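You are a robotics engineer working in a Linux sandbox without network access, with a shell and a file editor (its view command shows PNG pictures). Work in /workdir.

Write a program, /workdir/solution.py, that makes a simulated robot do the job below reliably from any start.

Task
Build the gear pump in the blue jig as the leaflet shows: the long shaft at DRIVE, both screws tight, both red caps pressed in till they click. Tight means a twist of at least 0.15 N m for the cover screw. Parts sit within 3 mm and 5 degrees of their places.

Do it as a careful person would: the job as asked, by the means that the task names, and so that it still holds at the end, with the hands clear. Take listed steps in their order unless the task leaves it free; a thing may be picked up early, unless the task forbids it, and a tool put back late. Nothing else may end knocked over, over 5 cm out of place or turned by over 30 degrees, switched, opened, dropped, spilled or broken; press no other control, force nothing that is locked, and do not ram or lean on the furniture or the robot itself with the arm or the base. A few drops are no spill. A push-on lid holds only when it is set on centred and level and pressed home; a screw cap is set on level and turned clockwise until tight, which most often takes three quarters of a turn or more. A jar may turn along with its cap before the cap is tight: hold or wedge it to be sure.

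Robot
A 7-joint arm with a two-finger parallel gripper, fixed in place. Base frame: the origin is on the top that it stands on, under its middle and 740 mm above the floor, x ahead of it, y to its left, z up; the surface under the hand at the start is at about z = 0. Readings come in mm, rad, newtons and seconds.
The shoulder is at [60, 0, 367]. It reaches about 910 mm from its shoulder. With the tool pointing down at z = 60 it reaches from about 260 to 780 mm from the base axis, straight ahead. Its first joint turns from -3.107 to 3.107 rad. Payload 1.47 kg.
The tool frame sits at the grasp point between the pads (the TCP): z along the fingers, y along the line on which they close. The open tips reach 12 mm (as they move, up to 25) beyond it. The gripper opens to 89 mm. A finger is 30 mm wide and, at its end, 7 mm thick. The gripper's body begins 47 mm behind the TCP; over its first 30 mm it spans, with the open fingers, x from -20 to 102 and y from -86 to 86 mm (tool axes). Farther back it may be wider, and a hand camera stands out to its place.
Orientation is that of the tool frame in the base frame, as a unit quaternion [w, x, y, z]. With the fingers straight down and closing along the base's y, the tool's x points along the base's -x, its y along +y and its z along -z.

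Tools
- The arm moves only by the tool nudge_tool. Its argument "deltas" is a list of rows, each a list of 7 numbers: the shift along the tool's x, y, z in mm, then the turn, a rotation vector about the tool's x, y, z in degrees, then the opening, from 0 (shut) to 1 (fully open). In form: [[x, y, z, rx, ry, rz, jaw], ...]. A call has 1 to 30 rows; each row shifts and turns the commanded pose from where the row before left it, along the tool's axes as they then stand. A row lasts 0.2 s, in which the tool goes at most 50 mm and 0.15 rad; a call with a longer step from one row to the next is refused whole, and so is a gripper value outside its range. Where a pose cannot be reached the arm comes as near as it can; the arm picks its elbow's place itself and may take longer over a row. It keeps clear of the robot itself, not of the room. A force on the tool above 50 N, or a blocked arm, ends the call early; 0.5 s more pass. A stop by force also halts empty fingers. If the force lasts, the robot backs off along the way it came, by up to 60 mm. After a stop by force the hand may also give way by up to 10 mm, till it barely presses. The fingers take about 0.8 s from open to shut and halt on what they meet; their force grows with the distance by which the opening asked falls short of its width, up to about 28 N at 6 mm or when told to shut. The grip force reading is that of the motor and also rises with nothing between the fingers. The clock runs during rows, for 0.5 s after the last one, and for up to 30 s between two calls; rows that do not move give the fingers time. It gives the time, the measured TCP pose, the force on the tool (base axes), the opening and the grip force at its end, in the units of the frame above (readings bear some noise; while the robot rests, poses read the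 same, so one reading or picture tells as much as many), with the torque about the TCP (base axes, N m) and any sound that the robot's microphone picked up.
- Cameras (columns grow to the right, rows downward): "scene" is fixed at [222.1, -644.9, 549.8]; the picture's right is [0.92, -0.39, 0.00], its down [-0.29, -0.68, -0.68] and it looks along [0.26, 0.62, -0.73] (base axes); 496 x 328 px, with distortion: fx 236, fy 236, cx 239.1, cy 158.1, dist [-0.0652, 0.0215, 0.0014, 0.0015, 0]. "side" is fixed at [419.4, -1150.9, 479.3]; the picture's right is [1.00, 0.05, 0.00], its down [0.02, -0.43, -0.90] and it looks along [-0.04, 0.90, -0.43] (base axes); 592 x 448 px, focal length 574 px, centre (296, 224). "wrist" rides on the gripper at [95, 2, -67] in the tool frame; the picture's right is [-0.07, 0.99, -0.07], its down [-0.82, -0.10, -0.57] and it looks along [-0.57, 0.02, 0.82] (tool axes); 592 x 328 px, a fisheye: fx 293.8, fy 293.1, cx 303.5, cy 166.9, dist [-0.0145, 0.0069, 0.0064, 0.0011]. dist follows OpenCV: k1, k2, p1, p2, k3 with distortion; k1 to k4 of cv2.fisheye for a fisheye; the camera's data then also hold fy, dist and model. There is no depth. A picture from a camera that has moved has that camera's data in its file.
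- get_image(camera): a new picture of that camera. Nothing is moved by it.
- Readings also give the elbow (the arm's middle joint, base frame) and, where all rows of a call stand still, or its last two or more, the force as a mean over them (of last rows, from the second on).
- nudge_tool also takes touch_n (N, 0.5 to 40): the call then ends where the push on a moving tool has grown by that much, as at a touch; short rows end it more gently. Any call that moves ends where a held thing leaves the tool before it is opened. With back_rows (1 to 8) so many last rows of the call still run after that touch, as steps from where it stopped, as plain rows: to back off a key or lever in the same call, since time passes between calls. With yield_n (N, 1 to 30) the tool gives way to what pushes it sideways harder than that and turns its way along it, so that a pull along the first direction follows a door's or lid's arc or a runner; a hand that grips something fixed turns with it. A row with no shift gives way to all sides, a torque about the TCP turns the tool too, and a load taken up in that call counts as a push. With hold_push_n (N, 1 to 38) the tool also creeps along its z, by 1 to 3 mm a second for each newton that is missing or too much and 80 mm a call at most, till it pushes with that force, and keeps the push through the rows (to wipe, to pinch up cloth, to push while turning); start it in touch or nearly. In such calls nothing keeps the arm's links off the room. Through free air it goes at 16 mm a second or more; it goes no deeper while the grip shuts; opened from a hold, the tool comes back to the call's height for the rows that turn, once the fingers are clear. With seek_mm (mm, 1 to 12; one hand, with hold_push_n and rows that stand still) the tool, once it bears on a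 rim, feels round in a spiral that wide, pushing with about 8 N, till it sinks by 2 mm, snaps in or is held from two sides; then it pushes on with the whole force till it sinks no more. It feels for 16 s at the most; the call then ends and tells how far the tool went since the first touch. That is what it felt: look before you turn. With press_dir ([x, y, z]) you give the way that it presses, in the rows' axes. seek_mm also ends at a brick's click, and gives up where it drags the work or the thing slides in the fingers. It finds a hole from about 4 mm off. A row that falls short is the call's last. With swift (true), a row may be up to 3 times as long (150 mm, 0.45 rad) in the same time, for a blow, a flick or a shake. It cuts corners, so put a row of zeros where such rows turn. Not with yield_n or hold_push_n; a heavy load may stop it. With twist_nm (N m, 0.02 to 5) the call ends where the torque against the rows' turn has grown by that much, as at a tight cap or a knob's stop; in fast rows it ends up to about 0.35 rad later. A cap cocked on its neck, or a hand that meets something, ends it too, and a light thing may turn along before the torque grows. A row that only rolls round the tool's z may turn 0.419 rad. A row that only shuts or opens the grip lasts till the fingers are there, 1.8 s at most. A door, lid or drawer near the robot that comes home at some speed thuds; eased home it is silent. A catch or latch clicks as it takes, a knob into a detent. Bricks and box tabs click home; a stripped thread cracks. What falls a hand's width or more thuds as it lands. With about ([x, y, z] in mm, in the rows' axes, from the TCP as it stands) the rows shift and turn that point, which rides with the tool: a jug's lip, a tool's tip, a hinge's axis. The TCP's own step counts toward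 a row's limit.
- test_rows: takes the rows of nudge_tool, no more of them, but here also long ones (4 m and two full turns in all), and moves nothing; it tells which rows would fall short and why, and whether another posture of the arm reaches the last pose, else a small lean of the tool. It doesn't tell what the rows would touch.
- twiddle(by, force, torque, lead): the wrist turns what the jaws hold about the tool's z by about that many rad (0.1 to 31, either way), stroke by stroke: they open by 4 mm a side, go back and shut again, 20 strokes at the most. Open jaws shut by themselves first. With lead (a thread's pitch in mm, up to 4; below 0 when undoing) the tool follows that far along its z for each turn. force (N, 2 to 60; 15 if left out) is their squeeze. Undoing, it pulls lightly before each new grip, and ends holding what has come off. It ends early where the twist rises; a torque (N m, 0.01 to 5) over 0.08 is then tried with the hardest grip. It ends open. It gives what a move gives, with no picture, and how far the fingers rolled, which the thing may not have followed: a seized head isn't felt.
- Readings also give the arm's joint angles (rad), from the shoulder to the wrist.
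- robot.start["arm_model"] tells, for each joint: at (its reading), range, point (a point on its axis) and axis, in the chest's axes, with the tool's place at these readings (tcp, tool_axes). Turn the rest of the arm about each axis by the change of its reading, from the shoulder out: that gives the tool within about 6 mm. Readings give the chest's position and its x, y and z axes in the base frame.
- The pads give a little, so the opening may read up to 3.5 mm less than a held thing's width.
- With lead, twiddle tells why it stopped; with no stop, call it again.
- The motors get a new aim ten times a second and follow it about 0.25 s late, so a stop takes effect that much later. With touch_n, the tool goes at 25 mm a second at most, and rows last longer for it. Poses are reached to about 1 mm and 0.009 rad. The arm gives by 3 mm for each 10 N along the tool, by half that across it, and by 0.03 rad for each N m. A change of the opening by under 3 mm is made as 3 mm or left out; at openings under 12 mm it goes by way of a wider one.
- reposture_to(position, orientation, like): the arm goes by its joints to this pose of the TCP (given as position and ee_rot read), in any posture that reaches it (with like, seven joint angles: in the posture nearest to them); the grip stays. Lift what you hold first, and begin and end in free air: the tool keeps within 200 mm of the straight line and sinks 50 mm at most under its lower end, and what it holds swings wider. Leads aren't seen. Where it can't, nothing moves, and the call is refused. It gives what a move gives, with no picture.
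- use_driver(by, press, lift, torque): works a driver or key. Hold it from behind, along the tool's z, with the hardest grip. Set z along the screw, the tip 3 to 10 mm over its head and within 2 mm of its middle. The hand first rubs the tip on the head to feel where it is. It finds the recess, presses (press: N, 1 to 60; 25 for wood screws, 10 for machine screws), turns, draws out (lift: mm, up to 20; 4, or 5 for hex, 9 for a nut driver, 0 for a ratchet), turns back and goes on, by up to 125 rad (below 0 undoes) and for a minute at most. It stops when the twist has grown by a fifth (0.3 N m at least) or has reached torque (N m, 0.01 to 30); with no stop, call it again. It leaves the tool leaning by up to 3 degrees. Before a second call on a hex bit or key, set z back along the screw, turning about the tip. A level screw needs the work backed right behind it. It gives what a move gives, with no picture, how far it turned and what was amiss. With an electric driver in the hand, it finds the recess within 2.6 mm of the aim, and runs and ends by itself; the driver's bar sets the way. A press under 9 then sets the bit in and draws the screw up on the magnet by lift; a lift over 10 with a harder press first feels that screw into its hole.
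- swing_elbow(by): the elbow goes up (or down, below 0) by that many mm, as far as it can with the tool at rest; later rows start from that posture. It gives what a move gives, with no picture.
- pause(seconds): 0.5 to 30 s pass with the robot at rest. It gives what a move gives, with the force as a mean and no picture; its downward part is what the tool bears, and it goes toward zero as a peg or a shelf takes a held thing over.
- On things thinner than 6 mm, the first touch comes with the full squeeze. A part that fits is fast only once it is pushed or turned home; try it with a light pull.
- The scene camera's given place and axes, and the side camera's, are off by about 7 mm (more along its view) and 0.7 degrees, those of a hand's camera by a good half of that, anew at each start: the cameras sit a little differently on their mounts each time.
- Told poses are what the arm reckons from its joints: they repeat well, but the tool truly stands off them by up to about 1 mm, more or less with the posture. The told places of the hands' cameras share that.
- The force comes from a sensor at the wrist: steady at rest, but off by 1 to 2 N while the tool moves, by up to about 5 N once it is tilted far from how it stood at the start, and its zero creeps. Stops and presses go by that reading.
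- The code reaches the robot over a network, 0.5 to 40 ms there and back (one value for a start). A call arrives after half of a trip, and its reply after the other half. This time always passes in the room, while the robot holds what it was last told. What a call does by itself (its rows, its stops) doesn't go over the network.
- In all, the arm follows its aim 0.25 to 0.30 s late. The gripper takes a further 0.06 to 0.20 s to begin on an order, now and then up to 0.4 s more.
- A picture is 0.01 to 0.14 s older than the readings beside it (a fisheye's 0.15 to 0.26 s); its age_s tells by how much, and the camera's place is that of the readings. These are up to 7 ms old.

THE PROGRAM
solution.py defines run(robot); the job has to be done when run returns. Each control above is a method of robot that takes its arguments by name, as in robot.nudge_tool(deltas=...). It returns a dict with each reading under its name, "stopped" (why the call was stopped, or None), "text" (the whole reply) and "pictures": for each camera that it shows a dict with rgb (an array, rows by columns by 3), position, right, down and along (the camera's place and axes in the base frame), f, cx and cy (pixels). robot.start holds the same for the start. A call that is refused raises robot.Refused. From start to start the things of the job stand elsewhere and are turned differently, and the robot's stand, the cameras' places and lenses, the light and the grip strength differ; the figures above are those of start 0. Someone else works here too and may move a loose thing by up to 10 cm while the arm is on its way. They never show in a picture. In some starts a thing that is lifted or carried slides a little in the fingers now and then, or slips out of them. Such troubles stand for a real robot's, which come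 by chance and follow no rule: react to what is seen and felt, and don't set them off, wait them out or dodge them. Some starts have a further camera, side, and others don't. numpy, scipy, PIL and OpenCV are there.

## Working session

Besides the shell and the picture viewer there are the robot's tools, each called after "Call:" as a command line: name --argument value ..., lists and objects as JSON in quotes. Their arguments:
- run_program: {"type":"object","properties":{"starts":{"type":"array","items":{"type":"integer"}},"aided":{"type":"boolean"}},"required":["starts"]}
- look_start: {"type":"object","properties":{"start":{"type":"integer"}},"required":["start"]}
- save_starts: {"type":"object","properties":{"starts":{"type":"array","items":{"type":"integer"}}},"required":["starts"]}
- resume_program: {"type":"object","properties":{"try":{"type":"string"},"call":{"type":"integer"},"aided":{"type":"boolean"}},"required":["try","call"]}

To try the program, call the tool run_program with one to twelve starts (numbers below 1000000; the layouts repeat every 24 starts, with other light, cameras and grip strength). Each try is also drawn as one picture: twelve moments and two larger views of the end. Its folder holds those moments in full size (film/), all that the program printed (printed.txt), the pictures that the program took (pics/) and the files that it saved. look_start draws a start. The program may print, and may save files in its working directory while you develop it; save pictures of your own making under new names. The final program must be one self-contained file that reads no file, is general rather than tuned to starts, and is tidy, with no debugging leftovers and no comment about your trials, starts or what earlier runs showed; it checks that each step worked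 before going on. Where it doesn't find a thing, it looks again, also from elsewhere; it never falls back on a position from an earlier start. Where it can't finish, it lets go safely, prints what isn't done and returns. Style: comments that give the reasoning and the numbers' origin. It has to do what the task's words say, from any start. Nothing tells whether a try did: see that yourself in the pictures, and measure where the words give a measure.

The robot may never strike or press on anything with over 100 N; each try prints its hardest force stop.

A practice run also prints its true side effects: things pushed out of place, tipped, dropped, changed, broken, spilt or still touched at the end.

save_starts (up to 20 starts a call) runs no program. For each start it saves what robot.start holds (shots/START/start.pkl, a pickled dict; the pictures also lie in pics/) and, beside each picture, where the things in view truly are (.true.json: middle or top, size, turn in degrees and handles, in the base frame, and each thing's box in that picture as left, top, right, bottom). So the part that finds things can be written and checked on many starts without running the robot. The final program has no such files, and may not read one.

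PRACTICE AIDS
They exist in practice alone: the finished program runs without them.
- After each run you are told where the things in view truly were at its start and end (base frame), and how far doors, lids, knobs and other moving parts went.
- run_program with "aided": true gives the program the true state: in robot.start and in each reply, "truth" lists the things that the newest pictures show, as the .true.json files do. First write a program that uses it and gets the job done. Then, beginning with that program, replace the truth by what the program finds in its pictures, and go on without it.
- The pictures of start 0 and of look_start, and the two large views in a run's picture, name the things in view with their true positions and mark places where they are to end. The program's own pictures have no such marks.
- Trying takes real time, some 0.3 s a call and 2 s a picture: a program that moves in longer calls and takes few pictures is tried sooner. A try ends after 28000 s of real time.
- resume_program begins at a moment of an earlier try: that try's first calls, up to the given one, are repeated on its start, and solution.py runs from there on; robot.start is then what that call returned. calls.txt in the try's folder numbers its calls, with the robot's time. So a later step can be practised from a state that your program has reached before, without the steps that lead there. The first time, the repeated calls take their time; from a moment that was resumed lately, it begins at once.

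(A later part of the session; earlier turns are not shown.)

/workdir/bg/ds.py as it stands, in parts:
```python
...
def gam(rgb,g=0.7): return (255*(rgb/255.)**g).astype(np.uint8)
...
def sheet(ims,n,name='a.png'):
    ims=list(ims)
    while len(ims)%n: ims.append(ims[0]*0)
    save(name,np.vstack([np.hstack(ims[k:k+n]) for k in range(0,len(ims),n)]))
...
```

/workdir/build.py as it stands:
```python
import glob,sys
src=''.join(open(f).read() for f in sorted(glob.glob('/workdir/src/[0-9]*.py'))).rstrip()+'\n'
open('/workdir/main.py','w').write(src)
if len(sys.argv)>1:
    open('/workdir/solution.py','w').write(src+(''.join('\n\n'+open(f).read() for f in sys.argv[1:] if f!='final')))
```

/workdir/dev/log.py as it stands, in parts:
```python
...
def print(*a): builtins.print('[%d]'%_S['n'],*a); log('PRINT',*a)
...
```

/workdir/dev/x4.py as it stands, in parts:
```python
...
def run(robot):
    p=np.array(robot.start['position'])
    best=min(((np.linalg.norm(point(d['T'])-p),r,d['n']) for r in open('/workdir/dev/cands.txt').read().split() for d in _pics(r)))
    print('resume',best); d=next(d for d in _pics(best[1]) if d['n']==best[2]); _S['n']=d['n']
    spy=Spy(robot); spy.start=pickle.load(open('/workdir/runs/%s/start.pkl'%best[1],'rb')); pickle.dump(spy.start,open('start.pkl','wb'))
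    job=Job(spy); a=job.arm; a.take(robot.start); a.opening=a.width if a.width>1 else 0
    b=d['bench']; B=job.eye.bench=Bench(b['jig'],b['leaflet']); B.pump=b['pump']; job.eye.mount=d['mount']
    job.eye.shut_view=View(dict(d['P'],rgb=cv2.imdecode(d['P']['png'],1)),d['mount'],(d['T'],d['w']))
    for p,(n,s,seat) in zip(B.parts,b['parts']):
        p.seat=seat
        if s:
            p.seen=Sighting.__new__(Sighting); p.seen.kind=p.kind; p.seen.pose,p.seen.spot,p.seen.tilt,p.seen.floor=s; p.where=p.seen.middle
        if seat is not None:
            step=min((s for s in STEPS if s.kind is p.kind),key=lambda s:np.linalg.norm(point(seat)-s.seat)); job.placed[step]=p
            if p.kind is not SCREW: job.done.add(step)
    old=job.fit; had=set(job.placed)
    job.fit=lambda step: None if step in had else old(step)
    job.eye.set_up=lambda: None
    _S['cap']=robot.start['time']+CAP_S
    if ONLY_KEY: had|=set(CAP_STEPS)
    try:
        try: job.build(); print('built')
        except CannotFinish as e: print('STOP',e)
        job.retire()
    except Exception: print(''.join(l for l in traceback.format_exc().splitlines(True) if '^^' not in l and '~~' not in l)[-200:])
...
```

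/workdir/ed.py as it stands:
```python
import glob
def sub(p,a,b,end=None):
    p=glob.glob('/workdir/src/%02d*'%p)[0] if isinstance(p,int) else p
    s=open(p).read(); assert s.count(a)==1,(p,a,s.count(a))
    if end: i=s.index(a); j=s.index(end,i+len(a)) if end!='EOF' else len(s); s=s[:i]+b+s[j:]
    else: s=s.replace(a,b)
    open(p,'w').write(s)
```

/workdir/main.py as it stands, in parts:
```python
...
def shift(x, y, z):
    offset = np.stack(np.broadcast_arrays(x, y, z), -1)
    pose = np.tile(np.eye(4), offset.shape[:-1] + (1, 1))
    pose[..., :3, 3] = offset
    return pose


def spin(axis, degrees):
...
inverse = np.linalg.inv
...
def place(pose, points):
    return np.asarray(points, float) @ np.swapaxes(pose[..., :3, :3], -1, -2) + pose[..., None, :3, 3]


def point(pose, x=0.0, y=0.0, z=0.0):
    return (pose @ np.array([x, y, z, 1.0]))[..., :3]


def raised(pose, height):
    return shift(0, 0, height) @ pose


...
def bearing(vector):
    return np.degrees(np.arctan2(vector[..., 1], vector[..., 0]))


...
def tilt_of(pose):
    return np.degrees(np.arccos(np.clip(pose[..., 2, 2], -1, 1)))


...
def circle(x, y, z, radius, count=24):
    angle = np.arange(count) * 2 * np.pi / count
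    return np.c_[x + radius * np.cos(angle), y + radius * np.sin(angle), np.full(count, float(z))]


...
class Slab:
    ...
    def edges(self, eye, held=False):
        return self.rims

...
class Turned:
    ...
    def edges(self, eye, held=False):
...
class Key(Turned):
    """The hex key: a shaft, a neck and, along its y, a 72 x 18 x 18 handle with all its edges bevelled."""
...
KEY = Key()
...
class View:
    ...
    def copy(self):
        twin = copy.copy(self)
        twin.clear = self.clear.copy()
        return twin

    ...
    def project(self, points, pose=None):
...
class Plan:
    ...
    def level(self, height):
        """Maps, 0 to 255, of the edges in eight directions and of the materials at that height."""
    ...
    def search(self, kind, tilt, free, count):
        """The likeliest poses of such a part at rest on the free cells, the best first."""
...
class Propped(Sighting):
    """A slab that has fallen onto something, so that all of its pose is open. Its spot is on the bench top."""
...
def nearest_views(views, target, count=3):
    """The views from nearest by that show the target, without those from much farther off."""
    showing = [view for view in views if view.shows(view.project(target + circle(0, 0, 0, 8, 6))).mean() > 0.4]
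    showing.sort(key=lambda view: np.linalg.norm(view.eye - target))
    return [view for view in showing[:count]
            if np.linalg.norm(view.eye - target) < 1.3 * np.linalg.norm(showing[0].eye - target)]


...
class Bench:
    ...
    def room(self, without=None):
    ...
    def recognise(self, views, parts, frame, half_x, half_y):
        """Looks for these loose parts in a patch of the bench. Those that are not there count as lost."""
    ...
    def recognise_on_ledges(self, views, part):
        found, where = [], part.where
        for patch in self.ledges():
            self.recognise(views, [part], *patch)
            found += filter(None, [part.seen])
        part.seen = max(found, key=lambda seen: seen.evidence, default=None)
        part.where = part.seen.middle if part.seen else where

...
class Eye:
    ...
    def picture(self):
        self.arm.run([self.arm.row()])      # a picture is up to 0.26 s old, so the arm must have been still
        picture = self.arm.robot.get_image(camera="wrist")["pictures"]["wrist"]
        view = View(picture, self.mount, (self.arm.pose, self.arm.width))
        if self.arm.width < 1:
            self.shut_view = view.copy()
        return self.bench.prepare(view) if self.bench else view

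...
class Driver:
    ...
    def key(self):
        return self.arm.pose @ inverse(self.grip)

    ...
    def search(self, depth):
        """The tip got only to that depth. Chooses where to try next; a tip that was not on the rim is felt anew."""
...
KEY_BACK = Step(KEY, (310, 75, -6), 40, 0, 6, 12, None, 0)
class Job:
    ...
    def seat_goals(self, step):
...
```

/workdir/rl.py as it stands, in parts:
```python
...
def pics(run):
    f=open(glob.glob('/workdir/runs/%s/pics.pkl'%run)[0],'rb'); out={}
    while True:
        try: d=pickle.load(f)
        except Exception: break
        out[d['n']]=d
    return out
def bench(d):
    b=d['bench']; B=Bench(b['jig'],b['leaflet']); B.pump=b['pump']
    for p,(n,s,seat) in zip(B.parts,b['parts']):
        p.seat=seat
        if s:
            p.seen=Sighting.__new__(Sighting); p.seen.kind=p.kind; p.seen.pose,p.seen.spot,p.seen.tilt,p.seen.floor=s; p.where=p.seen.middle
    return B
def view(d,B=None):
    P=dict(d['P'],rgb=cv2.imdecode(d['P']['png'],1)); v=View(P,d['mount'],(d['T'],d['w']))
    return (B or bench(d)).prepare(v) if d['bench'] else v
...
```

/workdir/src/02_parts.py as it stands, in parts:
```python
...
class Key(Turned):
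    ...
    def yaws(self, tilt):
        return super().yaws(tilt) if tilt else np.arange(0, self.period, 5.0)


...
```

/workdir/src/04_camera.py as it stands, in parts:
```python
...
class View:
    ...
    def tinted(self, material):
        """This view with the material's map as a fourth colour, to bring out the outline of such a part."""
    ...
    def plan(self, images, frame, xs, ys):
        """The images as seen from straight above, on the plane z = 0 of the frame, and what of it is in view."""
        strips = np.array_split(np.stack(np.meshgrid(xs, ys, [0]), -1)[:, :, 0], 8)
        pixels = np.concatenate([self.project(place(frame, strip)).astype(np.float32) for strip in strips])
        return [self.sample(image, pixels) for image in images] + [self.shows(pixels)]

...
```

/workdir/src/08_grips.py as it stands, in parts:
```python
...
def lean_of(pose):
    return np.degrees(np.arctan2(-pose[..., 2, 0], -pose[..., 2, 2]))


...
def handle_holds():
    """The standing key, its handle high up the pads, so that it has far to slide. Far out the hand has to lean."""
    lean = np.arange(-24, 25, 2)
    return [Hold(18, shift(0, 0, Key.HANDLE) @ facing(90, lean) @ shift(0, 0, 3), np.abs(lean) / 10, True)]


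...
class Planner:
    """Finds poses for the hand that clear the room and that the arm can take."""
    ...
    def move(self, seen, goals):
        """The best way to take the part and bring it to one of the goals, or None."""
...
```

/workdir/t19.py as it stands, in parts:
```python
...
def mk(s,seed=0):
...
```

```bash
cd /workdir && sed -i 's/lean = np.arange(-24, 25, 2)/lean = np.arange(-32, 33, 2)/' src/08_grips.py && python3 build.py && cat > t67.py <<'E'
from t19 import *
for s in [0,1,2,4,5,6,7,8,9,10,11,12,13,14,15,16,17,18,19,20,22,23,27]:
    job,B=mk(s)
    for p in B.parts[:-1]: p.seen=None
    P=Planner(job.arm,B.room(B.key)); m=P.move(B.key.seen,job.seat_goals(KEY_BACK))
    print(s,'%.0f'%np.linalg.norm((B.key.seen.middle-job.arm.chain.shoulder)[:2]), m and '%.0f'%lean_of(m.pose@m.grip),end=' | ')
E
python3 t67.py
```

```text
0 741 -10 | 1 723 -6 | 2 723 -6 | 4 759 -14 | 5 665 0 | 6 731 -8 | 7 803 -26 | 8 707 -2 | 9 786 -22 | 10 718 -6 | 11 728 -8 | 12 747 -12 | 13 677 0 | 14 739 -10 | 15 713 -4 | 16 725 -6 | 17 813 -28 | 18 707 -2 | 19 655 0 | 20 703 -2 | 22 683 0 | 23 715 -4 | 27 230 12 | 
```

```bash
cd /workdir && sed -i 's/lean = np.arange(-32, 33, 2)/lean = np.arange(-38, 25, 2)/' src/08_grips.py && echo "051_start74 051_start80" > dev/cands.txt && sed -i 's/^ONLY_KEY=.*/ONLY_KEY=True; CAP_S=330/' dev/x4.py && python3 build.py dev/log.py dev/x4.py
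```

```text
(no output)
```

Call:
resume_program --try "051_start74" --call 1082

```text
start 74: the program ran to its end; ended at 1649 s after 0 calls; force stops 0; side effects: none; picture: runs/052_start74/film.png
truly, at the start (base frame, mm): pump end plate middle [179.0, -274.0, 1.0], turned -44.0 degrees; pump housing middle [222.0, -380.0, 1.0], turned -122.0 degrees; drive gear middle [323.0, -632.0, 3.0], turned -35.0 degrees; idler gear middle [383.0, -471.0, 13.0], turned -42.0 degrees; pump cover middle [276.0, -118.0, 1.0], turned 50.0 degrees; bearing bush middle [367.0, -228.0, -1.0], turned 25.0 degrees; pump dowel middle [423.0, -450.0, 17.0], turned -43.0 degrees; bearing bush middle [147.0, -132.0, -1.0], turned 16.0 degrees; pump dowel middle [455.0, -479.0, 17.0], turned -43.0 degrees; cover screw middle [487.0, -509.0, 20.0], turned -43.0 degrees; cover screw middle [520.0, -539.0, 20.0], turned -43.0 degrees; port cap middle [495.0, -296.0, 0.0], turned -121.0 degrees; port cap middle [524.0, -468.0, 0.0], turned -59.0 degrees
truly, at the end (base frame, mm): pump end plate middle [319.0, -327.0, 11.0], turned -43.0 degrees; pump housing middle [319.0, -327.0, 29.0], turned -43.0 degrees; drive gear middle [310.0, -319.0, 42.0], turned 134.0 degrees; idler gear middle [328.0, -336.0, 29.0], turned -21.0 degrees; pump cover middle [320.0, -328.0, 47.0], turned -43.0 degrees; bearing bush middle [310.0, -319.0, 13.0], turned 12.0 degrees; pump dowel middle [284.0, -317.0, 27.0], turned -50.0 degrees; bearing bush middle [328.0, -336.0, 13.0], turned 18.0 degrees; pump dowel middle [354.0, -338.0, 27.0], turned -40.0 degrees; cover screw middle [332.0, -362.0, 39.0], turned 38.0 degrees; cover screw middle [306.0, -293.0, 41.0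], turned 122.0 degrees; port cap middle [495.0, -296.0, 0.0], turned -121.0 degrees; port cap middle [670.0, -353.0, 0.0], turned -141.0 degrees; yellow hex key middle [474.0, -505.0, 32.0], turned 134.0 degrees
[0] resume (np.float64(0.19999999999998863), '051_start74', 1084)
[1084]  2629, in tighten_screws
    heads = [point(self.bench.pump, *step.spot) + [0, 0, height] for step, height in zip(steps, heights)]
TypeError: unsupported operand type(s) for +: 'float' and 'NoneType'
```

```bash
cd /workdir && sed -i 's/old=job.fit; had=set(job.placed)/old=job.fit; had=set(job.placed)-set(SCREW_STEPS)\n    if SKIP_SCREWS: had|=set(SCREW_STEPS); job.tighten_screws=lambda: None/; s/^ONLY_KEY=.*/ONLY_KEY=True; SKIP_SCREWS=False; CAP_S=500/' dev/x4.py && python3 build.py dev/log.py dev/x4.py
```

```text
(no output)
```

Call:
resume_program --try "051_start74" --call 1082

```text
start 74: the program ran to its end; ended at 2149 s after 380 calls; force stops 0; side effects: op key is still touched; picture: runs/053_start74/film.png
truly, at the start (base frame, mm): pump end plate middle [179.0, -274.0, 1.0], turned -44.0 degrees; pump housing middle [222.0, -380.0, 1.0], turned -122.0 degrees; drive gear middle [323.0, -632.0, 3.0], turned -35.0 degrees; idler gear middle [383.0, -471.0, 13.0], turned -42.0 degrees; pump cover middle [276.0, -118.0, 1.0], turned 50.0 degrees; bearing bush middle [367.0, -228.0, -1.0], turned 25.0 degrees; pump dowel middle [423.0, -450.0, 17.0], turned -43.0 degrees; bearing bush middle [147.0, -132.0, -1.0], turned 16.0 degrees; pump dowel middle [455.0, -479.0, 17.0], turned -43.0 degrees; cover screw middle [487.0, -509.0, 20.0], turned -43.0 degrees; cover screw middle [520.0, -539.0, 20.0], turned -43.0 degrees; port cap middle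 [495.0, -296.0, 0.0], turned -121.0 degrees; port cap middle [524.0, -468.0, 0.0], turned -59.0 degrees
truly, at the end (base frame, mm): pump end plate middle [319.0, -327.0, 11.0], turned -43.0 degrees; pump housing middle [319.0, -327.0, 29.0], turned -43.0 degrees; drive gear middle [310.0, -319.0, 42.0], turned 134.0 degrees; pump cover middle [319.0, -328.0, 47.0], turned -43.0 degrees; cover screw middle [332.0, -362.0, 39.0], turned 38.0 degrees; port cap middle [495.0, -296.0, 0.0], turned -121.0 degrees; port cap middle [670.0, -353.0, 0.0], turned -141.0 degrees; yellow hex key middle [597.0, -482.0, 100.0], turned 107.0 degrees; leaflet middle [556.0, -122.0, 125.0], turned -44.0 degrees
[0] resume (np.float64(0.19999999999998863), '051_start74', 1084)
[1152] tightening the screws: the jaws shut to 0.0 mm instead of 6.2
[1221] tightening the screws: the jaws shut to 0.0 mm instead of 6.2
[1258] tightening the screws: the jaws shut to 0.0 mm instead of 6.2
[1339] tightening the screws: it does not seem to be where it was
[1394] tightening the screws: it has keeled over between the fingers
[1465] take(self.robot.nudge_tool(deltas=rows[first:first + 30], **options))
  File "solution.py", line 2701, in call
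    if _S['t']>_S.get('cap',3400): raise RuntimeError('time cap')
RuntimeError: time cap
```

```bash
cd /workdir; W=170 ./ev 053_start74 | grep -v "6 views 0s\|TAMP\|PUMP" | cut -c1-170 | head -40;  W=200 ./lg 053_start74 1372 1396 | sed 's/tighten_screws\/put_key_back\/advance\///' | cut -c1-100
```

```text
 0 0.0 PRINT resume (np.float64(0.19999999999998863), '051_start74', 1084)
1124 1701.9 RECOGNISE 2 views 2s hex key LOST
1135 1714.7 RECOGNISE 5 views 4s hex key [225.5 -31.1 -3.4] T87 ev2.9
1143 1726.5 RECOGNISE 2 views 1s hex key [234.8 -31.1 -3.4] T87 ev4.6
1143 1726.5 MOVE hex key 3s seat=None pick h86 l4 place h-34 l4 w6.2 open16.2 short-0.0 [-89. 0. 23.3] [-48.1 -97.8 -6.4]
1152 1743.3 PRINT tightening the screws: the jaws shut to 0.0 mm instead of 6.2
1177 1774.7 RECOGNISE 2 views 0s hex key [212. 71.6 -3.4] T87 ev4.6
1185 1784.0 RECOGNISE 2 views 1s cap LOST; hex key LOST
1202 1802.6 RECOGNISE 6 views 4s cap [275.1 217.9 -2.] T90 ev4.3; hex key [220.1 73.3 -3.4] T87 ev1.6
1210 1816.2 RECOGNISE 2 views 1s hex key [222. 73.9 -3.4] T87 ev1.7
1210 1816.2 MOVE hex key 0s seat=None pick h111 l3 place h156 l3 w6.2 open13.2 short-0.0 [96.5 0. 11.7] [-53.1 -106.9 -6.4]
1221 1831.8 PRINT tightening the screws: the jaws shut to 0.0 mm instead of 6.2
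1246 1862.3 RECOGNISE 2 views 1s hex key [217.2 71.3 -3.4] T87 ev2.3
1246 1862.3 MOVE hex key 0s seat=None pick h-69 l-3 place h-39 l-3 w6.2 open13.2 short-0.0 [-98.5 0. 11.7] [-44.8 -93.3 -6.4]
1258 1878.4 PRINT tightening the screws: the jaws shut to 0.0 mm instead of 6.2
1283 1910.6 RECOGNISE 2 views 1s hex key LOST
1300 1929.9 RECOGNISE 6 views 2s hex key [221.4 74.3 -3.4] T87 ev1.4
1308 1941.7 RECOGNISE 2 views 2s hex key LOST
1325 1961.7 RECOGNISE 6 views 2s hex key LOST
1325 1961.7 RECOGNISE 6 views 1s hex key [251.9 -19.9 18.6] T87 ev8.1
1325 1961.7 RECOGNISE 6 views 1s hex key LOST
1334 1975.4 RECOGNISE 2 views 1s hex key [252.9 -26.1 18.6] T87 ev3.7
1334 1975.4 MOVE hex key 0s seat=(310, 75, -6) pick h-65 l3 place h-120 l-84 w6.2 open16.2 short-0.0 [46.7 0. 15.5] [310. 75. -6.]
1339 1984.4 PRINT tightening the screws: it does not seem to be where it was
1363 2012.3 RECOGNISE 2 views 1s hex key [251.2 -22.2 18.6] T87 ev4.4
1363 2012.3 MOVE hex key 0s seat=(310, 75, -6) pick h-66 l3 place h-120 l-84 w6.2 open16.2 short-0.0 [46.7 0. 15.5] [310. 75. -6.]
1375 2028.7 GRIP hex key tip moved [-4.5 -0. 0.5]
1394 2054.7 PRINT tightening the screws: it has keeled over between the fingers
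1428 2100.7 RECOGNISE 2 views 1s hex key [-5.7 -127.5 -3.4] T87 ev10.4
1436 2108.9 RECOGNISE 2 views 1s hex key [-5.2 -127.7 -3.4] T87 ev9.2
1436 2108.9 MOVE hex key 0s seat=(310, 75, -6) pick h145 l3 place h-120 l-84 w6.2 open16.2 short-0.0 [46.7 -0. 14.5] [310. 75. -6.]
1465 2149.3 PRINT take(self.robot.nudge_tool(deltas=rows[first:first + 30], **options))
1372 2026.8 insert/hover/travel/cross [300.2 56.9 169.4] F [-1.2 2.1 -0.5] T 0.03 0.02 -0.34 w 6.7 
1373 2027.9 insert/hover/travel [299.8 57.4 135.2] F [-1.1 1.8 -0.4] T 0.03 0.04 -0.31 w 6.7 
1375 2028.7 insert/picture PIC
1375 2028.7 GRIP hex key tip moved [-4.5 -0. 0.5]
1376 2029.7 L [300.8 57.9 135.1] F [-1.1 1.9 -0.4] T 0.03 0.05 -0.32 w 6.7 
1377 2031.3 L/feel [300.4 56.8 119.3] F [-1. 1.9 -0.2] T 0.02 0.07 -0.30 w 6.7 
1378 2032.2 L/settle [300. 57.6 117.9] F [-1.1 2. -0.2] T 0.03 0.06 -0.33 w 6.7 
1379 2033.2 L/settle [300.7 56.8 118.8] F [-1.1 1.8 -0.3] T 0.03 0.06 -0.30 w 6.7 
1380 2035.4 L/feel [300.8 57. 114.] F [-1.1 1.7 -0.1] T 0.02 0.08 -0.29 w 6.7 
1381 2038.2 L/feel [300.2 55.4 87.2] F [-3.5 0.7 0.7] T -0.03 0.13 -0.33 w 6.7 stopped in row 12: th
1382 2039.4 L/press/ease [299. 53.8 84.3] F [-2.5 -0.3 1.7] T -0.08 0.10 -0.34 w 6.7 
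1383 2040.6 L/press/ease [298.9 52.6 81.5] F [-2.8 -0.8 2.4] T -0.09 0.13 -0.31 w 6.7 
1384 2041.8 L/press/ease [298.8 51.8 78.8] F [-4.2 -0.6 2.8] T -0.07 0.17 -0.32 w 6.7 
1385 2042.9 L/press/ease [298.2 51.1 77.1] F [-3.5 -0.9 3.] T -0.09 0.14 -0.33 w 6.7 
1386 2044.1 L/press/ease [299. 50. 75.] F [-4.3 -1.2 4.] T -0.09 0.18 -0.32 w 6.7 
1387 2045.2 L/press/ease [299.2 49.6 74.5] F [-4.6 -2. 4.1] T -0.11 0.18 -0.34 w 6.7 
1388 2046.4 L/press/ease [298.9 49.4 73.6] F [-4.8 -2. 4.2] T -0.09 0.17 -0.33 w 6.7 
1389 2047.6 L/press/ease [299. 49.1 72.6] F [-5.1 -2.1 4.5] T -0.09 0.17 -0.34 w 6.7 
1390 2048.7 L/press/ease [299.3 48.8 72.1] F [-4.7 -2.2 4.8] T -0.10 0.16 -0.33 w 6.7 
1391 2050.0 L/press/ease [299.7 48.2 70.8] F [-4. -4.2 4.4] T -0.17 0.15 -0.34 w 6.7 
1392 2051.2 L/press/ease [299.9 48.2 70.6] F [-6.1 -2.4 4.9] T -0.11 0.21 -0.35 w 6.7 
1393 2052.3 L/press/ease [299.7 48. 70.3] F [-2.1 1.3 0.8] T -0.01 0.14 -0.31 w 6.7 
1394 2054.7 L [299.8 48.1 124.4] F [-1.1 2.1 -0.4] T 0.03 0.04 -0.34 w 6.7 
1394 2054.7 PRINT tightening the screws: it has keeled over between the fingers
1395 2056.1 tighten_screws/fit/clear_hand/lay_down/hover/travel/glide [300.3 48.3 162.1] F [-1.3 2. 
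1396 2056.1 tighten_screws/fit/clear_hand/lay_down/hover/travel/cross reposture_to REFUSED it found 
```

```bash
cd /workdir && cat > t68.py <<'E'
from rl import *
np.set_printoptions(precision=1,suppress=True)
run='053_start74'; D=pics(run)
for n,c in [(1143,(230,-31)),(1177,(230,-31)),(1210,(220,73)),(1334,(252,-20)),(1363,(252,-20))]:
    ks=sorted(k for k in D if k<=n)[-2:]; B=bench(D[n]); V=[view(D[k],B) for k in ks]; Ji=inverse(B.jig)
    def show(t):
        s=B.key.seen; print(n,t,s and (point(Ji,*s.middle),'q%.2f ev%.1f dz%.1f yaw %.0f'%(s.quality,s.evidence,s.fitted[2,3]-s.pose[2,3],bearing((Ji@s.pose)[:3,2]))))
    B.recognise(V,[B.key],shift(*point(B.top,*c)),100,100); show('bench')
    B.recognise_on_ledges(V,B.key); show('ledge')
E
python3 t68.py; python3 rl.py 053_start74 1143 1210 1334 1363
```

```text
1143 bench (array([234.8, -31.1,  -3.4]), 'q0.51 ev4.6 dz-0.0 yaw 86')
1143 ledge (array([232.1, -35.2,  18.6]), 'q0.50 ev3.2 dz-16.0 yaw 82')
1177 bench None
1177 ledge (array([247. , -25.7,  18.6]), 'q0.49 ev3.1 dz-15.6 yaw 113')
1210 bench (array([220.2,  72.9,  -3.4]), 'q0.32 ev1.9 dz2.8 yaw -69')
1210 ledge (array([208.4,  69.9,  12.6]), 'q0.32 ev1.7 dz-5.7 yaw -62')
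1334 bench (array([222.5,  75.7,  -3.4]), 'q0.41 ev2.9 dz0.0 yaw -66')
1334 ledge (array([252.9, -26.2,  18.6]), 'q0.46 ev3.8 dz-5.3 yaw 115')
1363 bench (array([199.3,  49.4,  -3.4]), 'q0.33 ev1.4 dz-0.0 yaw -42')
1363 ledge (array([252.2, -31.7,  18.6]), 'q0.56 ev5.7 dz0.0 yaw 111')
```

View /workdir/v/a.png

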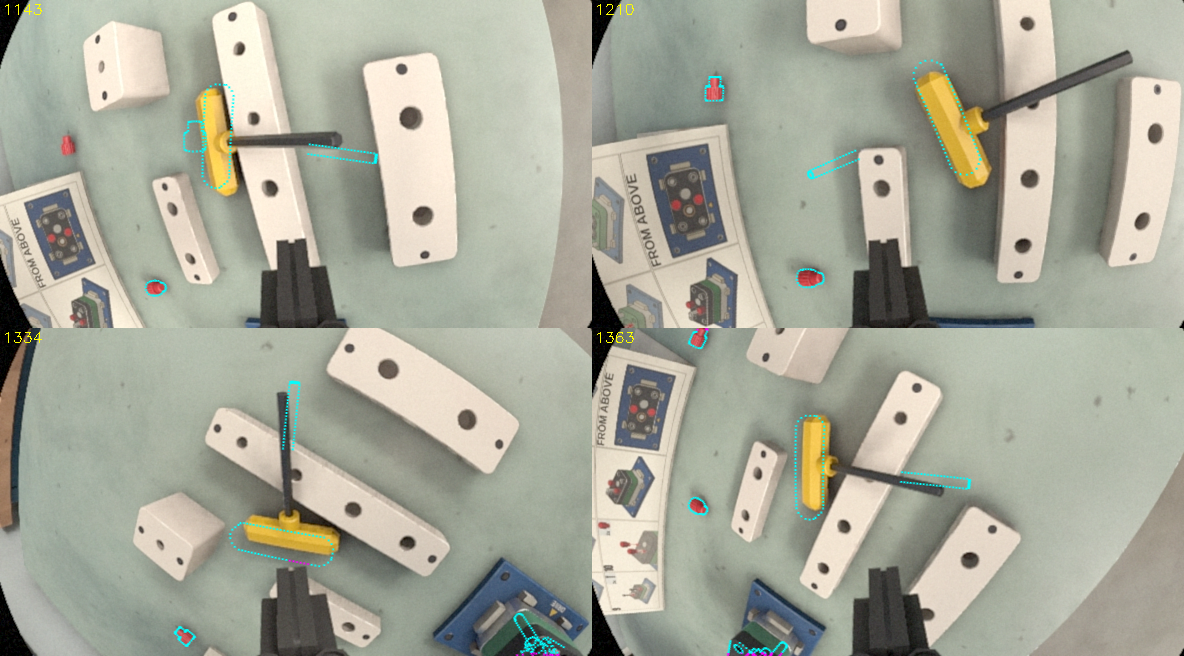

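```bash
cd /workdir && sed -n '/^class Propped/,$p' src/05_search.py; sed -n '/^class Plan/,/^class Sighting/p' src/05_search.py | head -75
```

```text
class Propped(Sighting):
    """A slab that has fallen onto something, so that all of its pose is open. Its spot is on the bench top."""

    def __init__(self, views, kind, guess, spot):
        self.kind, self.guess, self.spot, self.floor = kind, guess, spot, -np.inf
        values, _ = fit_edges(views, self, np.zeros(6), [10, 10, 10, 20, 20, 10], (12, 7, 4, 2.5, 1.5))
        self.pose = self.fitted = self.poses(values, views[0])[0]
        self.tilt = tilt_of(self.pose)
        self.quality, evidence = self.rate(views)
        self.evidence = evidence - 2        # with so much freedom, a chance fit comes out better too

    def poses(self, values, view):
        top = shift(0, 0, self.kind.length)
        return self.guess @ top @ twist(values) @ inverse(top), view.pose

    def again(self, views):
        return Sighting(views, self.kind, self.pose)


def nearest_views(views, target, count=3):
    """The views from nearest by that show the target, without those from much farther off."""
    showing = [view for view in views if view.shows(view.project(target + circle(0, 0, 0, 8, 6))).mean() > 0.4]
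    showing.sort(key=lambda view: np.linalg.norm(view.eye - target))
    return [view for view in showing[:count]
            if np.linalg.norm(view.eye - target) < 1.3 * np.linalg.norm(showing[0].eye - target)]


class Plan:
    """A patch of the bench seen from straight above, merged from several views, at any height."""
    CELL = 1.5
    PAD = 50        # cells all round, so that a part near the border can be laid over the maps

    def __init__(self, views, frame, half_x, half_y):
        self.views, self.frame = views, frame
        self.xs, self.ys = (np.arange(-half, half, self.CELL) for half in (half_x, half_y))
        self.levels = {}

    def level(self, height):
        """Maps, 0 to 255, of the edges in eight directions and of the materials at that height."""
        height = 5 * round(height / 5)
        if height not in self.levels:
            frame = raised(self.frame, height)
            sums, total = defaultdict(int), 1e-4
            for view in self.views:
                colour, *layers, seen = view.plan([view.colour, *view.materials.values()], frame, self.xs, self.ys)
                colour = np.dstack([colour, np.float32(0.3 / 255) * layers[list(view.materials).index("steel")]])
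                x, y, z = point(inverse(frame), *view.eye)
                # Outlines keep their shape only when seen steeply, so those views count most.
                weight = (z * z / (z * z + (self.xs - x) ** 2 + (self.ys[:, None] - y) ** 2)) ** 4
                weight = (weight * cv2.erode(seen.astype(np.uint8), None)).astype(np.float32)
                dx, dy = (cv2.Sobel(colour, -1, *order, scale=0.25) for order in ((1, 0), (0, 1)))
                xx, xy, yy = ((a * b).mean(2) for a, b in ((dx, dx), (dx, dy), (dy, dy)))
                for name, layer in zip(view.materials, layers):
                    sums[name] += weight * layer
                for k in range(8):
                    across = (yy - xx) * np.cos(k * np.pi / 4).item() - 2 * xy * np.sin(k * np.pi / 4).item()
                    sums[k] += 255 * weight * cv2.dilate(np.maximum(across, 0) / (xx + yy + 0.1 ** 2), np.ones((2, 2)))
                total += weight
            self.levels[height] = {key: np.pad((image / total).astype(np.uint8), self.PAD) for key, image in sums.items()}
        return self.levels[height]

    def match(self, points, keys):
        """For each cell, the mean of the named maps at these offsets from it."""
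        total = np.zeros((len(self.ys), len(self.xs)), np.uint16)
        for (x, y, z), key in zip(points, keys):
            row, column = self.PAD + round(y / self.CELL), self.PAD + round(x / self.CELL)
            total += self.level(z)[key][row:row + len(self.ys), column:column + len(self.xs)]
        return total / np.float32(255 * len(points))

    def search(self, kind, tilt, free, count):
        """The likeliest poses of such a part at rest on the free cells, the best first."""
        rest = kind.resting(tilt)
        eye = point(inverse(rest), z=1000)
        edges = kind.edges(eye)
        edges = edges[apparent_lengths(edges, eye) > 0.7 * np.linalg.norm(edges[:, 3:], axis=1)]
        edges = edges[::1 + len(edges) // 120]
        yaws = kind.yaws(tilt)
        scores = np.zeros((len(yaws), *free.shape), np.uint8)
        for k, pose in enumerate(spin("z", yaws) @ rest):
            score = self.match(place(pose, edges[:, :3]), np.round(bearing(edges[:, 3:] @ pose[:3, :3].T) / 22.5) % 8)
            for name, points in kind.swatches(eye).items():
                score *= ramp(self.match(place(pose, points), [name] * len(points)), 0, 0.7)
            scores[k] = 255 * score * free
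        for _ in range(count):
            # At each of the best places, the three best ways round are passed on.
            _, row, column = np.unravel_index(scores.argmax(), scores.shape)
            top, left = max(row - 8, 0), max(column - 8, 0)
            near = scores[:, top:row + 9, left:column + 9]
            for _ in range(3):
                k, row, column = np.unravel_index(near.argmax(), near.shape)
                if near[k, row, column] > 30:
                    yield self.frame @ shift(self.xs[left + column], self.ys[top + row], 0) @ spin("z", yaws[k])
                near[np.abs(wrap(yaws - yaws[k])) < min(30, yaws[-1] / 4 + 1)] = 0
            near[:] = 0


class Sighting:
```

```bash
cd /workdir && cat > /tmp/e2.py <<'E'
from ed import sub
sub(6,'''        # A slab that lies flat gives about 14.
        if isinstance(kind, Slab) and plan.frame[2, 3] < self.jig[2, 3] - 1 and all(seen.evidence < 10 for seen in found):
''','''        # Lying flat, a slab gives about 14 and the key 10.
        if (isinstance(kind, (Slab, Key)) and plan.frame[2, 3] < self.jig[2, 3] - 1
                and all(seen.evidence < (7 if kind is KEY else 10) for seen in found)):
''')
sub(6,'''        """Whatever looks like this slab at any slant,''','''        """Whatever looks like this slab or the key at any slant,''')
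sub(6,'''            for guess in level.search(kind, 0, np.ones((len(plan.ys), len(plan.xs))), 1):
                near = [view.tinted(kind.material) for view in nearest_views(views, point(guess))]
''','''            guesses = list(level.search(kind, 180 * (kind is KEY), np.ones((len(plan.ys), len(plan.xs))), 1))
            if kind is KEY and guesses:     # that has found its handle, about which the shaft may stand at any angle
                tilts = np.outer((1, -1), range(70, 150, 12)).ravel()
                guesses = raised(guesses[0], kind.length - Key.HANDLE) @ spin("y", tilts) @ shift(0, 0, -Key.HANDLE)
            for guess in guesses:
                near = [view.tinted(kind.material) for view in nearest_views(views, point(guess, z=kind.length))]
''')
sub(5,'"""A slab that has fallen onto something,','"""A part that has fallen onto something,')
E
PYTHONPATH=. python3 /tmp/e2.py && python3 build.py && sed -i "s/'q%.2f ev%.1f dz%.1f yaw %.0f'%(/'T%.0f t%.0f q%.2f ev%.1f dz%.1f yaw %.0f'%(s.tilt,time.process_time(),/; /recognise_on_ledges/d" t68.py && python3 t68.py
```

```text
1143 bench (array([234.8, -31.1,  -3.4]), 'T87 t8 q0.51 ev4.6 dz-0.0 yaw 86')
1177 bench None
1210 bench (array([220.2,  72.9,  -3.4]), 'T87 t23 q0.32 ev1.9 dz2.8 yaw -69')
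1334 bench (array([222.5,  75.7,  -3.4]), 'T87 t27 q0.41 ev2.9 dz0.0 yaw -66')
1363 bench (array([199.3,  49.4,  -3.4]), 'T87 t36 q0.33 ev1.4 dz-0.0 yaw -42')
```

```bash
cd /workdir && cat > t69.py <<'E'
from rl import *
import main
np.set_printoptions(precision=1,suppress=True)
run='053_start74'; D=pics(run); ALL=[]
old=Propped.__init__
def new(s,*a): old(s,*a); ALL.append(s)
Propped.__init__=new
ims=[]
for n,c in [(1143,(230,-31)),(1210,(220,73)),(1334,(252,-20)),(1363,(252,-20))]:
    ks=sorted(k for k in D if k<=n)[-2:]; B=bench(D[n]); V=[view(D[k],B) for k in ks]; Ji=inverse(B.jig); ALL.clear()
    B.recognise(V,[B.key],shift(*point(B.top,*c)),100,100)
    print(n,len(ALL))
    S=sorted(ALL,key=lambda s:-s.quality)
    for s in S[:3]: print('   guess',point(Ji@s.guess,z=107),'%.0f'%tilt_of(s.guess),'->',point(Ji@s.pose,z=107),point(Ji@s.pose),'T%.0f q%.2f'%(s.tilt,s.quality))
    if S:
        v=V[1]; im=gam(v.picture['rgb']).copy(); e=KEY.edges(point(inverse(S[0].pose),*v.eye))
        for p in v.project(place(S[0].pose,e[:,:3])): cv2.circle(im,tuple(p.round().astype(int).tolist()),1,(0,255,255),-1)
        ims.append(im)
sheet(ims,2)
E
python3 t69.py
```

```text
1143 70
   guess [247.8  14.6  16. ] 106 -> [240.7  21.6  11.9] [176.9 -56.9  46.5] T109 q0.11
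   guess [242.8  -2.2  40. ] 118 -> [242.   -1.6  39.6] [177.5 -65.7  96.1] T122 q0.10
   guess [242.8  -2.2  40. ] 142 -> [242.7  -2.   36.6] [198.3 -44.3 124.2] T145 q0.10
1210 70
   guess [236.7  13.6   4. ] 70 -> [238.7   2.9  -5.4] [186.4 -26.2 -94.1] T34 q0.10
   guess [236.7  13.6   4. ] 142 -> [240.2   8.1   4.9] [284.8  61.2  86.4] T140 q0.10
   guess [236.7  13.6   4. ] 94 -> [238.    3.4  -6.3] [154.8 -61.9   9.8] T99 q0.09
1334 28
   guess [239.7  -8.2  28. ] 94 -> [237.2  -7.9  29.9] [162.2 -83.8  38.4] T95 q0.08
   guess [239.7  -8.2  28. ] 94 -> [236.9  -7.8  30.2] [314.4  64.9  17.3] T83 q0.08
   guess [239.7  -8.2  28. ] 130 -> [238.6  -8.   27. ] [178.2 -62.6  96.5] T130 q0.07
1363 84
   guess [226.2  -2.3  28. ] 82 -> [225.1  -2.4  12.1] [150.6 -76.8  31.2] T100 q0.10
   guess [245.5   3.3  16. ] 130 -> [245.4   2.5   5.1] [301.   48.2  84.4] T138 q0.09
   guess [245.5   3.3  16. ] 142 -> [245.8   2.6   6.7] [201.7 -35.3  96.5] T147 q0.09
```

```bash
cd /workdir && sed -i 's/return super().yaws(tilt) if tilt else np.arange(0, self.period, 5.0)/return super().yaws(tilt) if tilt % 180 else np.arange(0, self.period, 5.0)/' src/02_parts.py && grep -n "super().yaws" src/02_parts.py && python3 build.py && time python3 t69.py
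```

```text
152:        return super().yaws(tilt) if tilt else np.arange(0, self.period, 6.0)
177:        return super().yaws(tilt) if tilt % 180 else np.arange(0, self.period, 5.0)
1143 84
   guess [235.1  15.1  52. ] 82 -> [236.9  12.7   8.5] [226.9 -89.2  39.6] T107 q0.78
   guess [237.1  12.9   4. ] 130 -> [237.1  13.5   3.6] [232.9 -70.8  69.4] T128 q0.75
   guess [245.6  12.6  28. ] 118 -> [239.2  12.8  11.5] [231.5 -77.   69.2] T123 q0.75
1210 84
   guess [229.8  25.5   4. ] 118 -> [230.4  23.    2.2] [271.3 -68.3  40.2] T111 q0.78
   guess [230.7  22.3  16. ] 106 -> [230.4  23.    2.2] [271.3 -68.3  40.2] T111 q0.78
   guess [230.7  22.3  16. ] 94 -> [230.4  23.    2.2] [271.3 -68.3  40.2] T111 q0.78
1334 84
   guess [236.1   6.8  40. ] 70 -> [230.2  23.4   4. ] [186.2 120.9   1.8] T89 q0.83
   guess [236.1   6.8  40. ] 94 -> [230.2  23.3   4.1] [186.2 120.8   1.3] T88 q0.83
   guess [231.2  16.6  16. ] 70 -> [230.2  23.3   4.2] [185.8 120.6   1.4] T88 q0.83
1363 84
   guess [230.4  24.    4. ] 106 -> [230.8  23.6   3.4] [271.7 -66.7  43.6] T112 q0.82
   guess [230.4  24.    4. ] 118 -> [230.8  23.7   3.4] [271.7 -66.6  43.5] T112 q0.82
   guess [230.4  24.    4. ] 70 -> [230.6  23.9   2.6] [191.9 109.9 -47.9] T62 q0.75
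real	0m37.606s
user	0m37.560s
sys	0m0.228s
```

View /workdir/v/a.png

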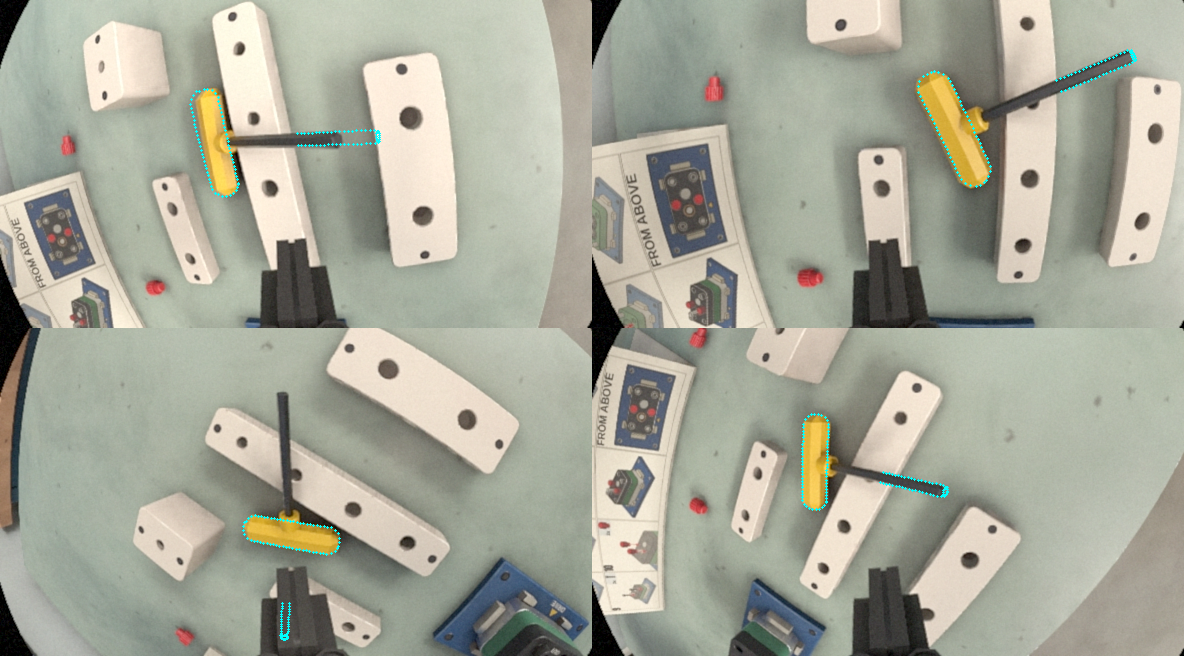

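```bash
cd /workdir && sed -i "s/key=lambda s:-s.quality/key=lambda s:-s.evidence/; s/'T%.0f q%.2f'%(s.tilt,s.quality)/'T%.0f q%.2f ev%.1f'%(s.tilt,s.quality,s.evidence)/; s/S\[:3\]/S[:2 if n>1143 else 6]/" t69.py && python3 t69.py; sed -n '/def strike_out/,/def /p;/def tinted/,/def /p;/def support/,/def /p' src/04_camera.py | head -50
```

```text
1143 84
   guess [235.1  15.1  52. ] 82 -> [236.9  12.7   8.5] [226.9 -89.2  39.6] T107 q0.78 ev6.9
   guess [245.6  12.6  28. ] 118 -> [239.2  12.8  11.5] [231.5 -77.   69.2] T123 q0.75 ev6.2
   guess [245.6  12.6  28. ] 130 -> [239.4  12.7  11.7] [231.8 -76.3  70.6] T123 q0.73 ev6.1
   guess [237.1  12.9   4. ] 118 -> [237.2  12.8   6.3] [228.5 -85.   48.8] T113 q0.74 ev6.0
   guess [239.2  12.9  16. ] 118 -> [237.2  12.8   6.3] [228.5 -85.   48.9] T113 q0.74 ev6.0
   guess [237.1  12.9   4. ] 130 -> [237.1  13.5   3.6] [232.9 -70.8  69.4] T128 q0.75 ev6.0
1210 84
   guess [229.8  25.5   4. ] 118 -> [230.4  23.    2.2] [271.3 -68.3  40.2] T111 q0.78 ev7.0
   guess [230.7  22.3  16. ] 106 -> [230.4  23.    2.2] [271.3 -68.3  40.2] T111 q0.78 ev7.0
1334 84
   guess [231.4  22.9   4. ] 118 -> [229.8  24.6   2.6] [270.9 -65.8  42.5] T112 q0.79 ev7.0
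   guess [231.2  16.6  16. ] 118 -> [230.3  23.5   4.5] [266.3 -65.   52.7] T117 q0.76 ev6.5
1363 84
   guess [230.4  24.    4. ] 106 -> [230.8  23.6   3.4] [271.7 -66.7  43.6] T112 q0.82 ev7.6
   guess [230.4  24.    4. ] 118 -> [230.8  23.7   3.4] [271.7 -66.6  43.5] T112 q0.82 ev7.6
    def strike_out(self, edges):
        """Blanks a narrow band along these edges."""
        ends = self.project(edges[:, None, :3] + [[-0.5], [0.5]] * edges[:, None, 3:])
        cv2.polylines(self.clear, list(np.round(ends[(np.abs(ends) < 1000).all((1, 2))]).astype(np.int32)), False, 0, 4)

    def copy(self):
    def tinted(self, material):
        """This view with the material's map as a fourth colour, to bring out the outline of such a part."""
        twin = copy.copy(self)
        tint = np.float32(0.3 / 255) * self.materials[material]
        if material == "yellow":        # strong enough to outweigh the edges between the handle's facets
            _, green, blue = cv2.split(np.exp(self.colour - self.top_colour))
            tint = np.log(1 + 4 * np.maximum(green - blue, 0))
        twin.colour = np.dstack([self.colour, self.top_colour.mean() + tint])
        return twin

    @property
    def eye(self):
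    def support(self, pixels, normals):
        """From 0 to 1: how clearly the colour changes across each piece of edge and not along it."""
        across, along = (np.mean((self.sample(self.colour, pixels + way) - self.sample(self.colour, pixels - way)) ** 2, -1)
                         for way in (normals, normals[..., ::-1] * [1, -1]))
        return np.maximum(across - 2 * along, 0) / (across + along + 0.08 ** 2)     # grain gives about 0.03

    def find_edges(self, pixels, normals, reach):
```

```bash
cd /workdir && sed -i 's/^ONLY_KEY=.*/ONLY_KEY=True; SKIP_SCREWS=False; CAP_S=480/' dev/x4.py && python3 build.py dev/log.py dev/x4.py
```

```text
(no output)
```

Call:
resume_program --try "051_start74" --call 1082

```text
start 74: the program ran to its end; ended at 2133 s after 334 calls; force stops 0; side effects: op key is still touched; picture: runs/054_start74/film.png
truly, at the start (base frame, mm): pump end plate middle [179.0, -274.0, 1.0], turned -44.0 degrees; pump housing middle [222.0, -380.0, 1.0], turned -122.0 degrees; drive gear middle [323.0, -632.0, 3.0], turned -35.0 degrees; idler gear middle [383.0, -471.0, 13.0], turned -42.0 degrees; pump cover middle [276.0, -118.0, 1.0], turned 50.0 degrees; bearing bush middle [367.0, -228.0, -1.0], turned 25.0 degrees; pump dowel middle [423.0, -450.0, 17.0], turned -43.0 degrees; bearing bush middle [147.0, -132.0, -1.0], turned 16.0 degrees; pump dowel middle [455.0, -479.0, 17.0], turned -43.0 degrees; cover screw middle [487.0, -509.0, 20.0], turned -43.0 degrees; cover screw middle [520.0, -539.0, 20.0], turned -43.0 degrees; port cap middle [495.0, -296.0, 0.0], turned -121.0 degrees; port cap middle [524.0, -468.0, 0.0], turned -59.0 degrees
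truly, at the end (base frame, mm): pump end plate middle [319.0, -327.0, 11.0], turned -43.0 degrees; pump housing middle [319.0, -327.0, 29.0], turned -43.0 degrees; drive gear middle [310.0, -319.0, 42.0], turned 134.0 degrees; pump cover middle [320.0, -328.0, 47.0], turned -43.0 degrees; pump dowel middle [284.0, -317.0, 27.0], turned -50.0 degrees; pump dowel middle [354.0, -338.0, 27.0], turned -40.0 degrees; cover screw middle [332.0, -362.0, 39.0], turned 38.0 degrees; cover screw middle [306.0, -293.0, 41.0], turned 122.0 degrees; port cap middle [495.0, -296.0, 0.0], turned -121.0 degrees; port cap middle [670.0, -353.0, 0.0], turned -141.0 degrees; yellow hex key middle [333.0, -362.0, 156.0], turned 90.0 degrees; leaflet middle [556.0, -122.0, 125.0], turned -44.0 degrees
[0] resume (np.float64(0.19999999999998863), '051_start74', 1084)
[1215] tightening the screws: it hangs 32.9 mm above its seat
[1270] tightening the screws: the part slipped out of the fingers
[1419] take(self.robot.nudge_tool(deltas=rows[first:first + 30], **options))
  File "solution.py", line 2706, in call
    if _S['t']>_S.get('cap',3400): raise RuntimeError('time cap')
RuntimeError: time cap
```

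```bash
cd /workdir; W=170 ./ev 054_start74 | grep -v "6 views 0s\|PUMP\|TURN" | cut -c1-170 | head -30
```

```text
 0 0.0 PRINT resume (np.float64(0.19999999999998863), '051_start74', 1084)
1088 1657.1 TAMP screw 1.5
1095 1667.5 TAMP screw 3.3
1103 1678.7 TAMP screw 1.4
1110 1688.7 TAMP screw 3.1
1122 1700.5 RECOGNISE 2 views 10s hex key [233.5 -26.9 27.9] T123 ev6.4
1130 1718.9 RECOGNISE 2 views 10s hex key [232.7 -31.6 24.7] T114 ev7.1
1130 1718.9 MOVE hex key 3s seat=(310, 75, -6) pick h-95 l30 place h-118 l-84 w6.2 open16.2 short9.3 [60.6 -0. 13.2] [310. 75. -6.]
1215 1854.7 PRINT tightening the screws: it hangs 32.9 mm above its seat
1230 1877.7 TAMP screw 1.7
1237 1887.8 TAMP screw 3.2
1249 1900.8 RECOGNISE 2 views 2s hex key [-21.5 -124.1 -3.4] T87 ev9.7
1257 1913.2 RECOGNISE 2 views 2s hex key [-21.8 -124.2 -3.4] T87 ev9.2
1257 1913.2 MOVE hex key 0s seat=(310, 75, -6) pick h161 l3 place h-120 l-84 w6.2 open16.2 short-0.0 [46.7 -0. 14.5] [310. 75. -6.]
1270 1931.0 PRINT tightening the screws: the part slipped out of the fingers
1274 1938.9 TAMP screw 1.6
1283 1950.5 TAMP screw 3.2
1295 1961.6 RECOGNISE 2 views 1s hex key [130.4 -134.2 -3.4] T87 ev9.9
1303 1970.3 RECOGNISE 2 views 2s hex key [129.8 -135.2 -3.4] T87 ev8.5
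1303 1970.3 MOVE hex key 1s seat=None pick h-65 l-4 place h160 l-4 w6.2 open16.2 short-0.0 [85. 0. 23.1] [-54.3 -109.7 -6.4]
1329 2006.6 RECOGNISE 2 views 2s hex key [0.7 -130.2 -3.4] T87 ev10.6
1329 2006.6 MOVE hex key 0s seat=(310, 75, -6) pick h160 l3 place h-120 l-84 w6.2 open16.2 short-0.0 [46.7 -0. 14.5] [310. 75. -6.]
1399 2100.2 LOWERED hex key calls 54 off [-1.4 -0.3 3.5 0.1 0.1 -0.]
1411 2115.3 RECOGNISE 2 views 2s hex key [311.5 78.6 52.] T0 ev9.9
1419 2133.1 PRINT take(self.robot.nudge_tool(deltas=rows[first:first + 30], **options))
```

```bash
cd /workdir && W=200 ./lg 054_start74 1340 1403 | sed 's/tighten_screws\/put_key_back\/advance\///' | grep -v "press/ease" | cut -c1-70 | awk '{print $1,$3,$4,$5,$6,$8,$9,$10}' | grep -v " L \[" | tr '\n' ';'; python3 rl.py 054_start74 $(grep "insert/picture PIC" runs/054_start74/log.txt | tail -1 | awk '{print $1}')
```

```text
1340 insert/hover/travel/cross reposture_to REFUSED it no  ;1341 insert/hover/travel/cross/cross [142. -23.6 104.1] [-1.1  ;1342 insert/hover/travel/cross/cross [300. 58.8 145.3] [-1.3  ;1343 insert/hover/travel [300.3 58.3 136.3] [-1.3 2. -0.3];1345 insert/picture PIC     ;1347 L/feel [300.9 58.5 113.3] [-1.3 1.9 -0.3];1348 L/settle [299.9 57.9 114.3] [-1.3 1.9 -0.5];1349 L/settle [299.2 58.7 114.] [-1. 1.8 -0.2];1350 L/feel [300.7 58.5 109.1] [-1.4 1.9 2.6];1351 L/feel [301.3 58.6 109.1] [-0.9 1.8 1.7];1355 L/feel [299.7 57.2 109.] [-0.7 1.6 3.2];1356 L/feel [300.5 56.9 109.] [-1.1 1.8 1.3];1360 L/feel [301.5 59.4 109.1] [-1.6 2. 3.1];1361 L/feel [301.5 59.1 109.1] [-0.9 1.9 0.9];1365 L/feel [302. 57.6 109.2] [-0.8 1.8 0.7];1369 L/feel [300. 59.4 109.] [-1. 1.9 0.9];1373 L/feel [302. 58.2 109.1] [-1.4 2.3 3.1];1374 L/feel [302.3 58. 109.1] [-0.9 2. 0.8];1378 L/feel [299.6 58. 109.2] [-0.9 2.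 1.1];1381 L/feel [297.7 56.3 109.4] [-0.3 1.7 1.5];1384 L/feel [301.1 61.8 106.9] [2.1 -0.8 -1.6];1390 L/press/feel [301.3 61.6 84.2] [2.9 -1.4 -1.7];1393 L/press/feel [301.2 62.1 76.4] [1.9 -0.9 -1.1];1399 LOWERED hex key calls off [-1.4 -0.3;1400 insert/let_go/jaws [301.5 61.4 63.1] [-1. 2.1 0.3];1401 insert/let_go [270.5 9. 68.9] [-1. 2.3 0.];1402 insert/let_go [270.1 9.6 113.1] [-1.1 2.1 0.];1403 tighten_screws/put_key_back/find/close_views/travel/glide      ;
```

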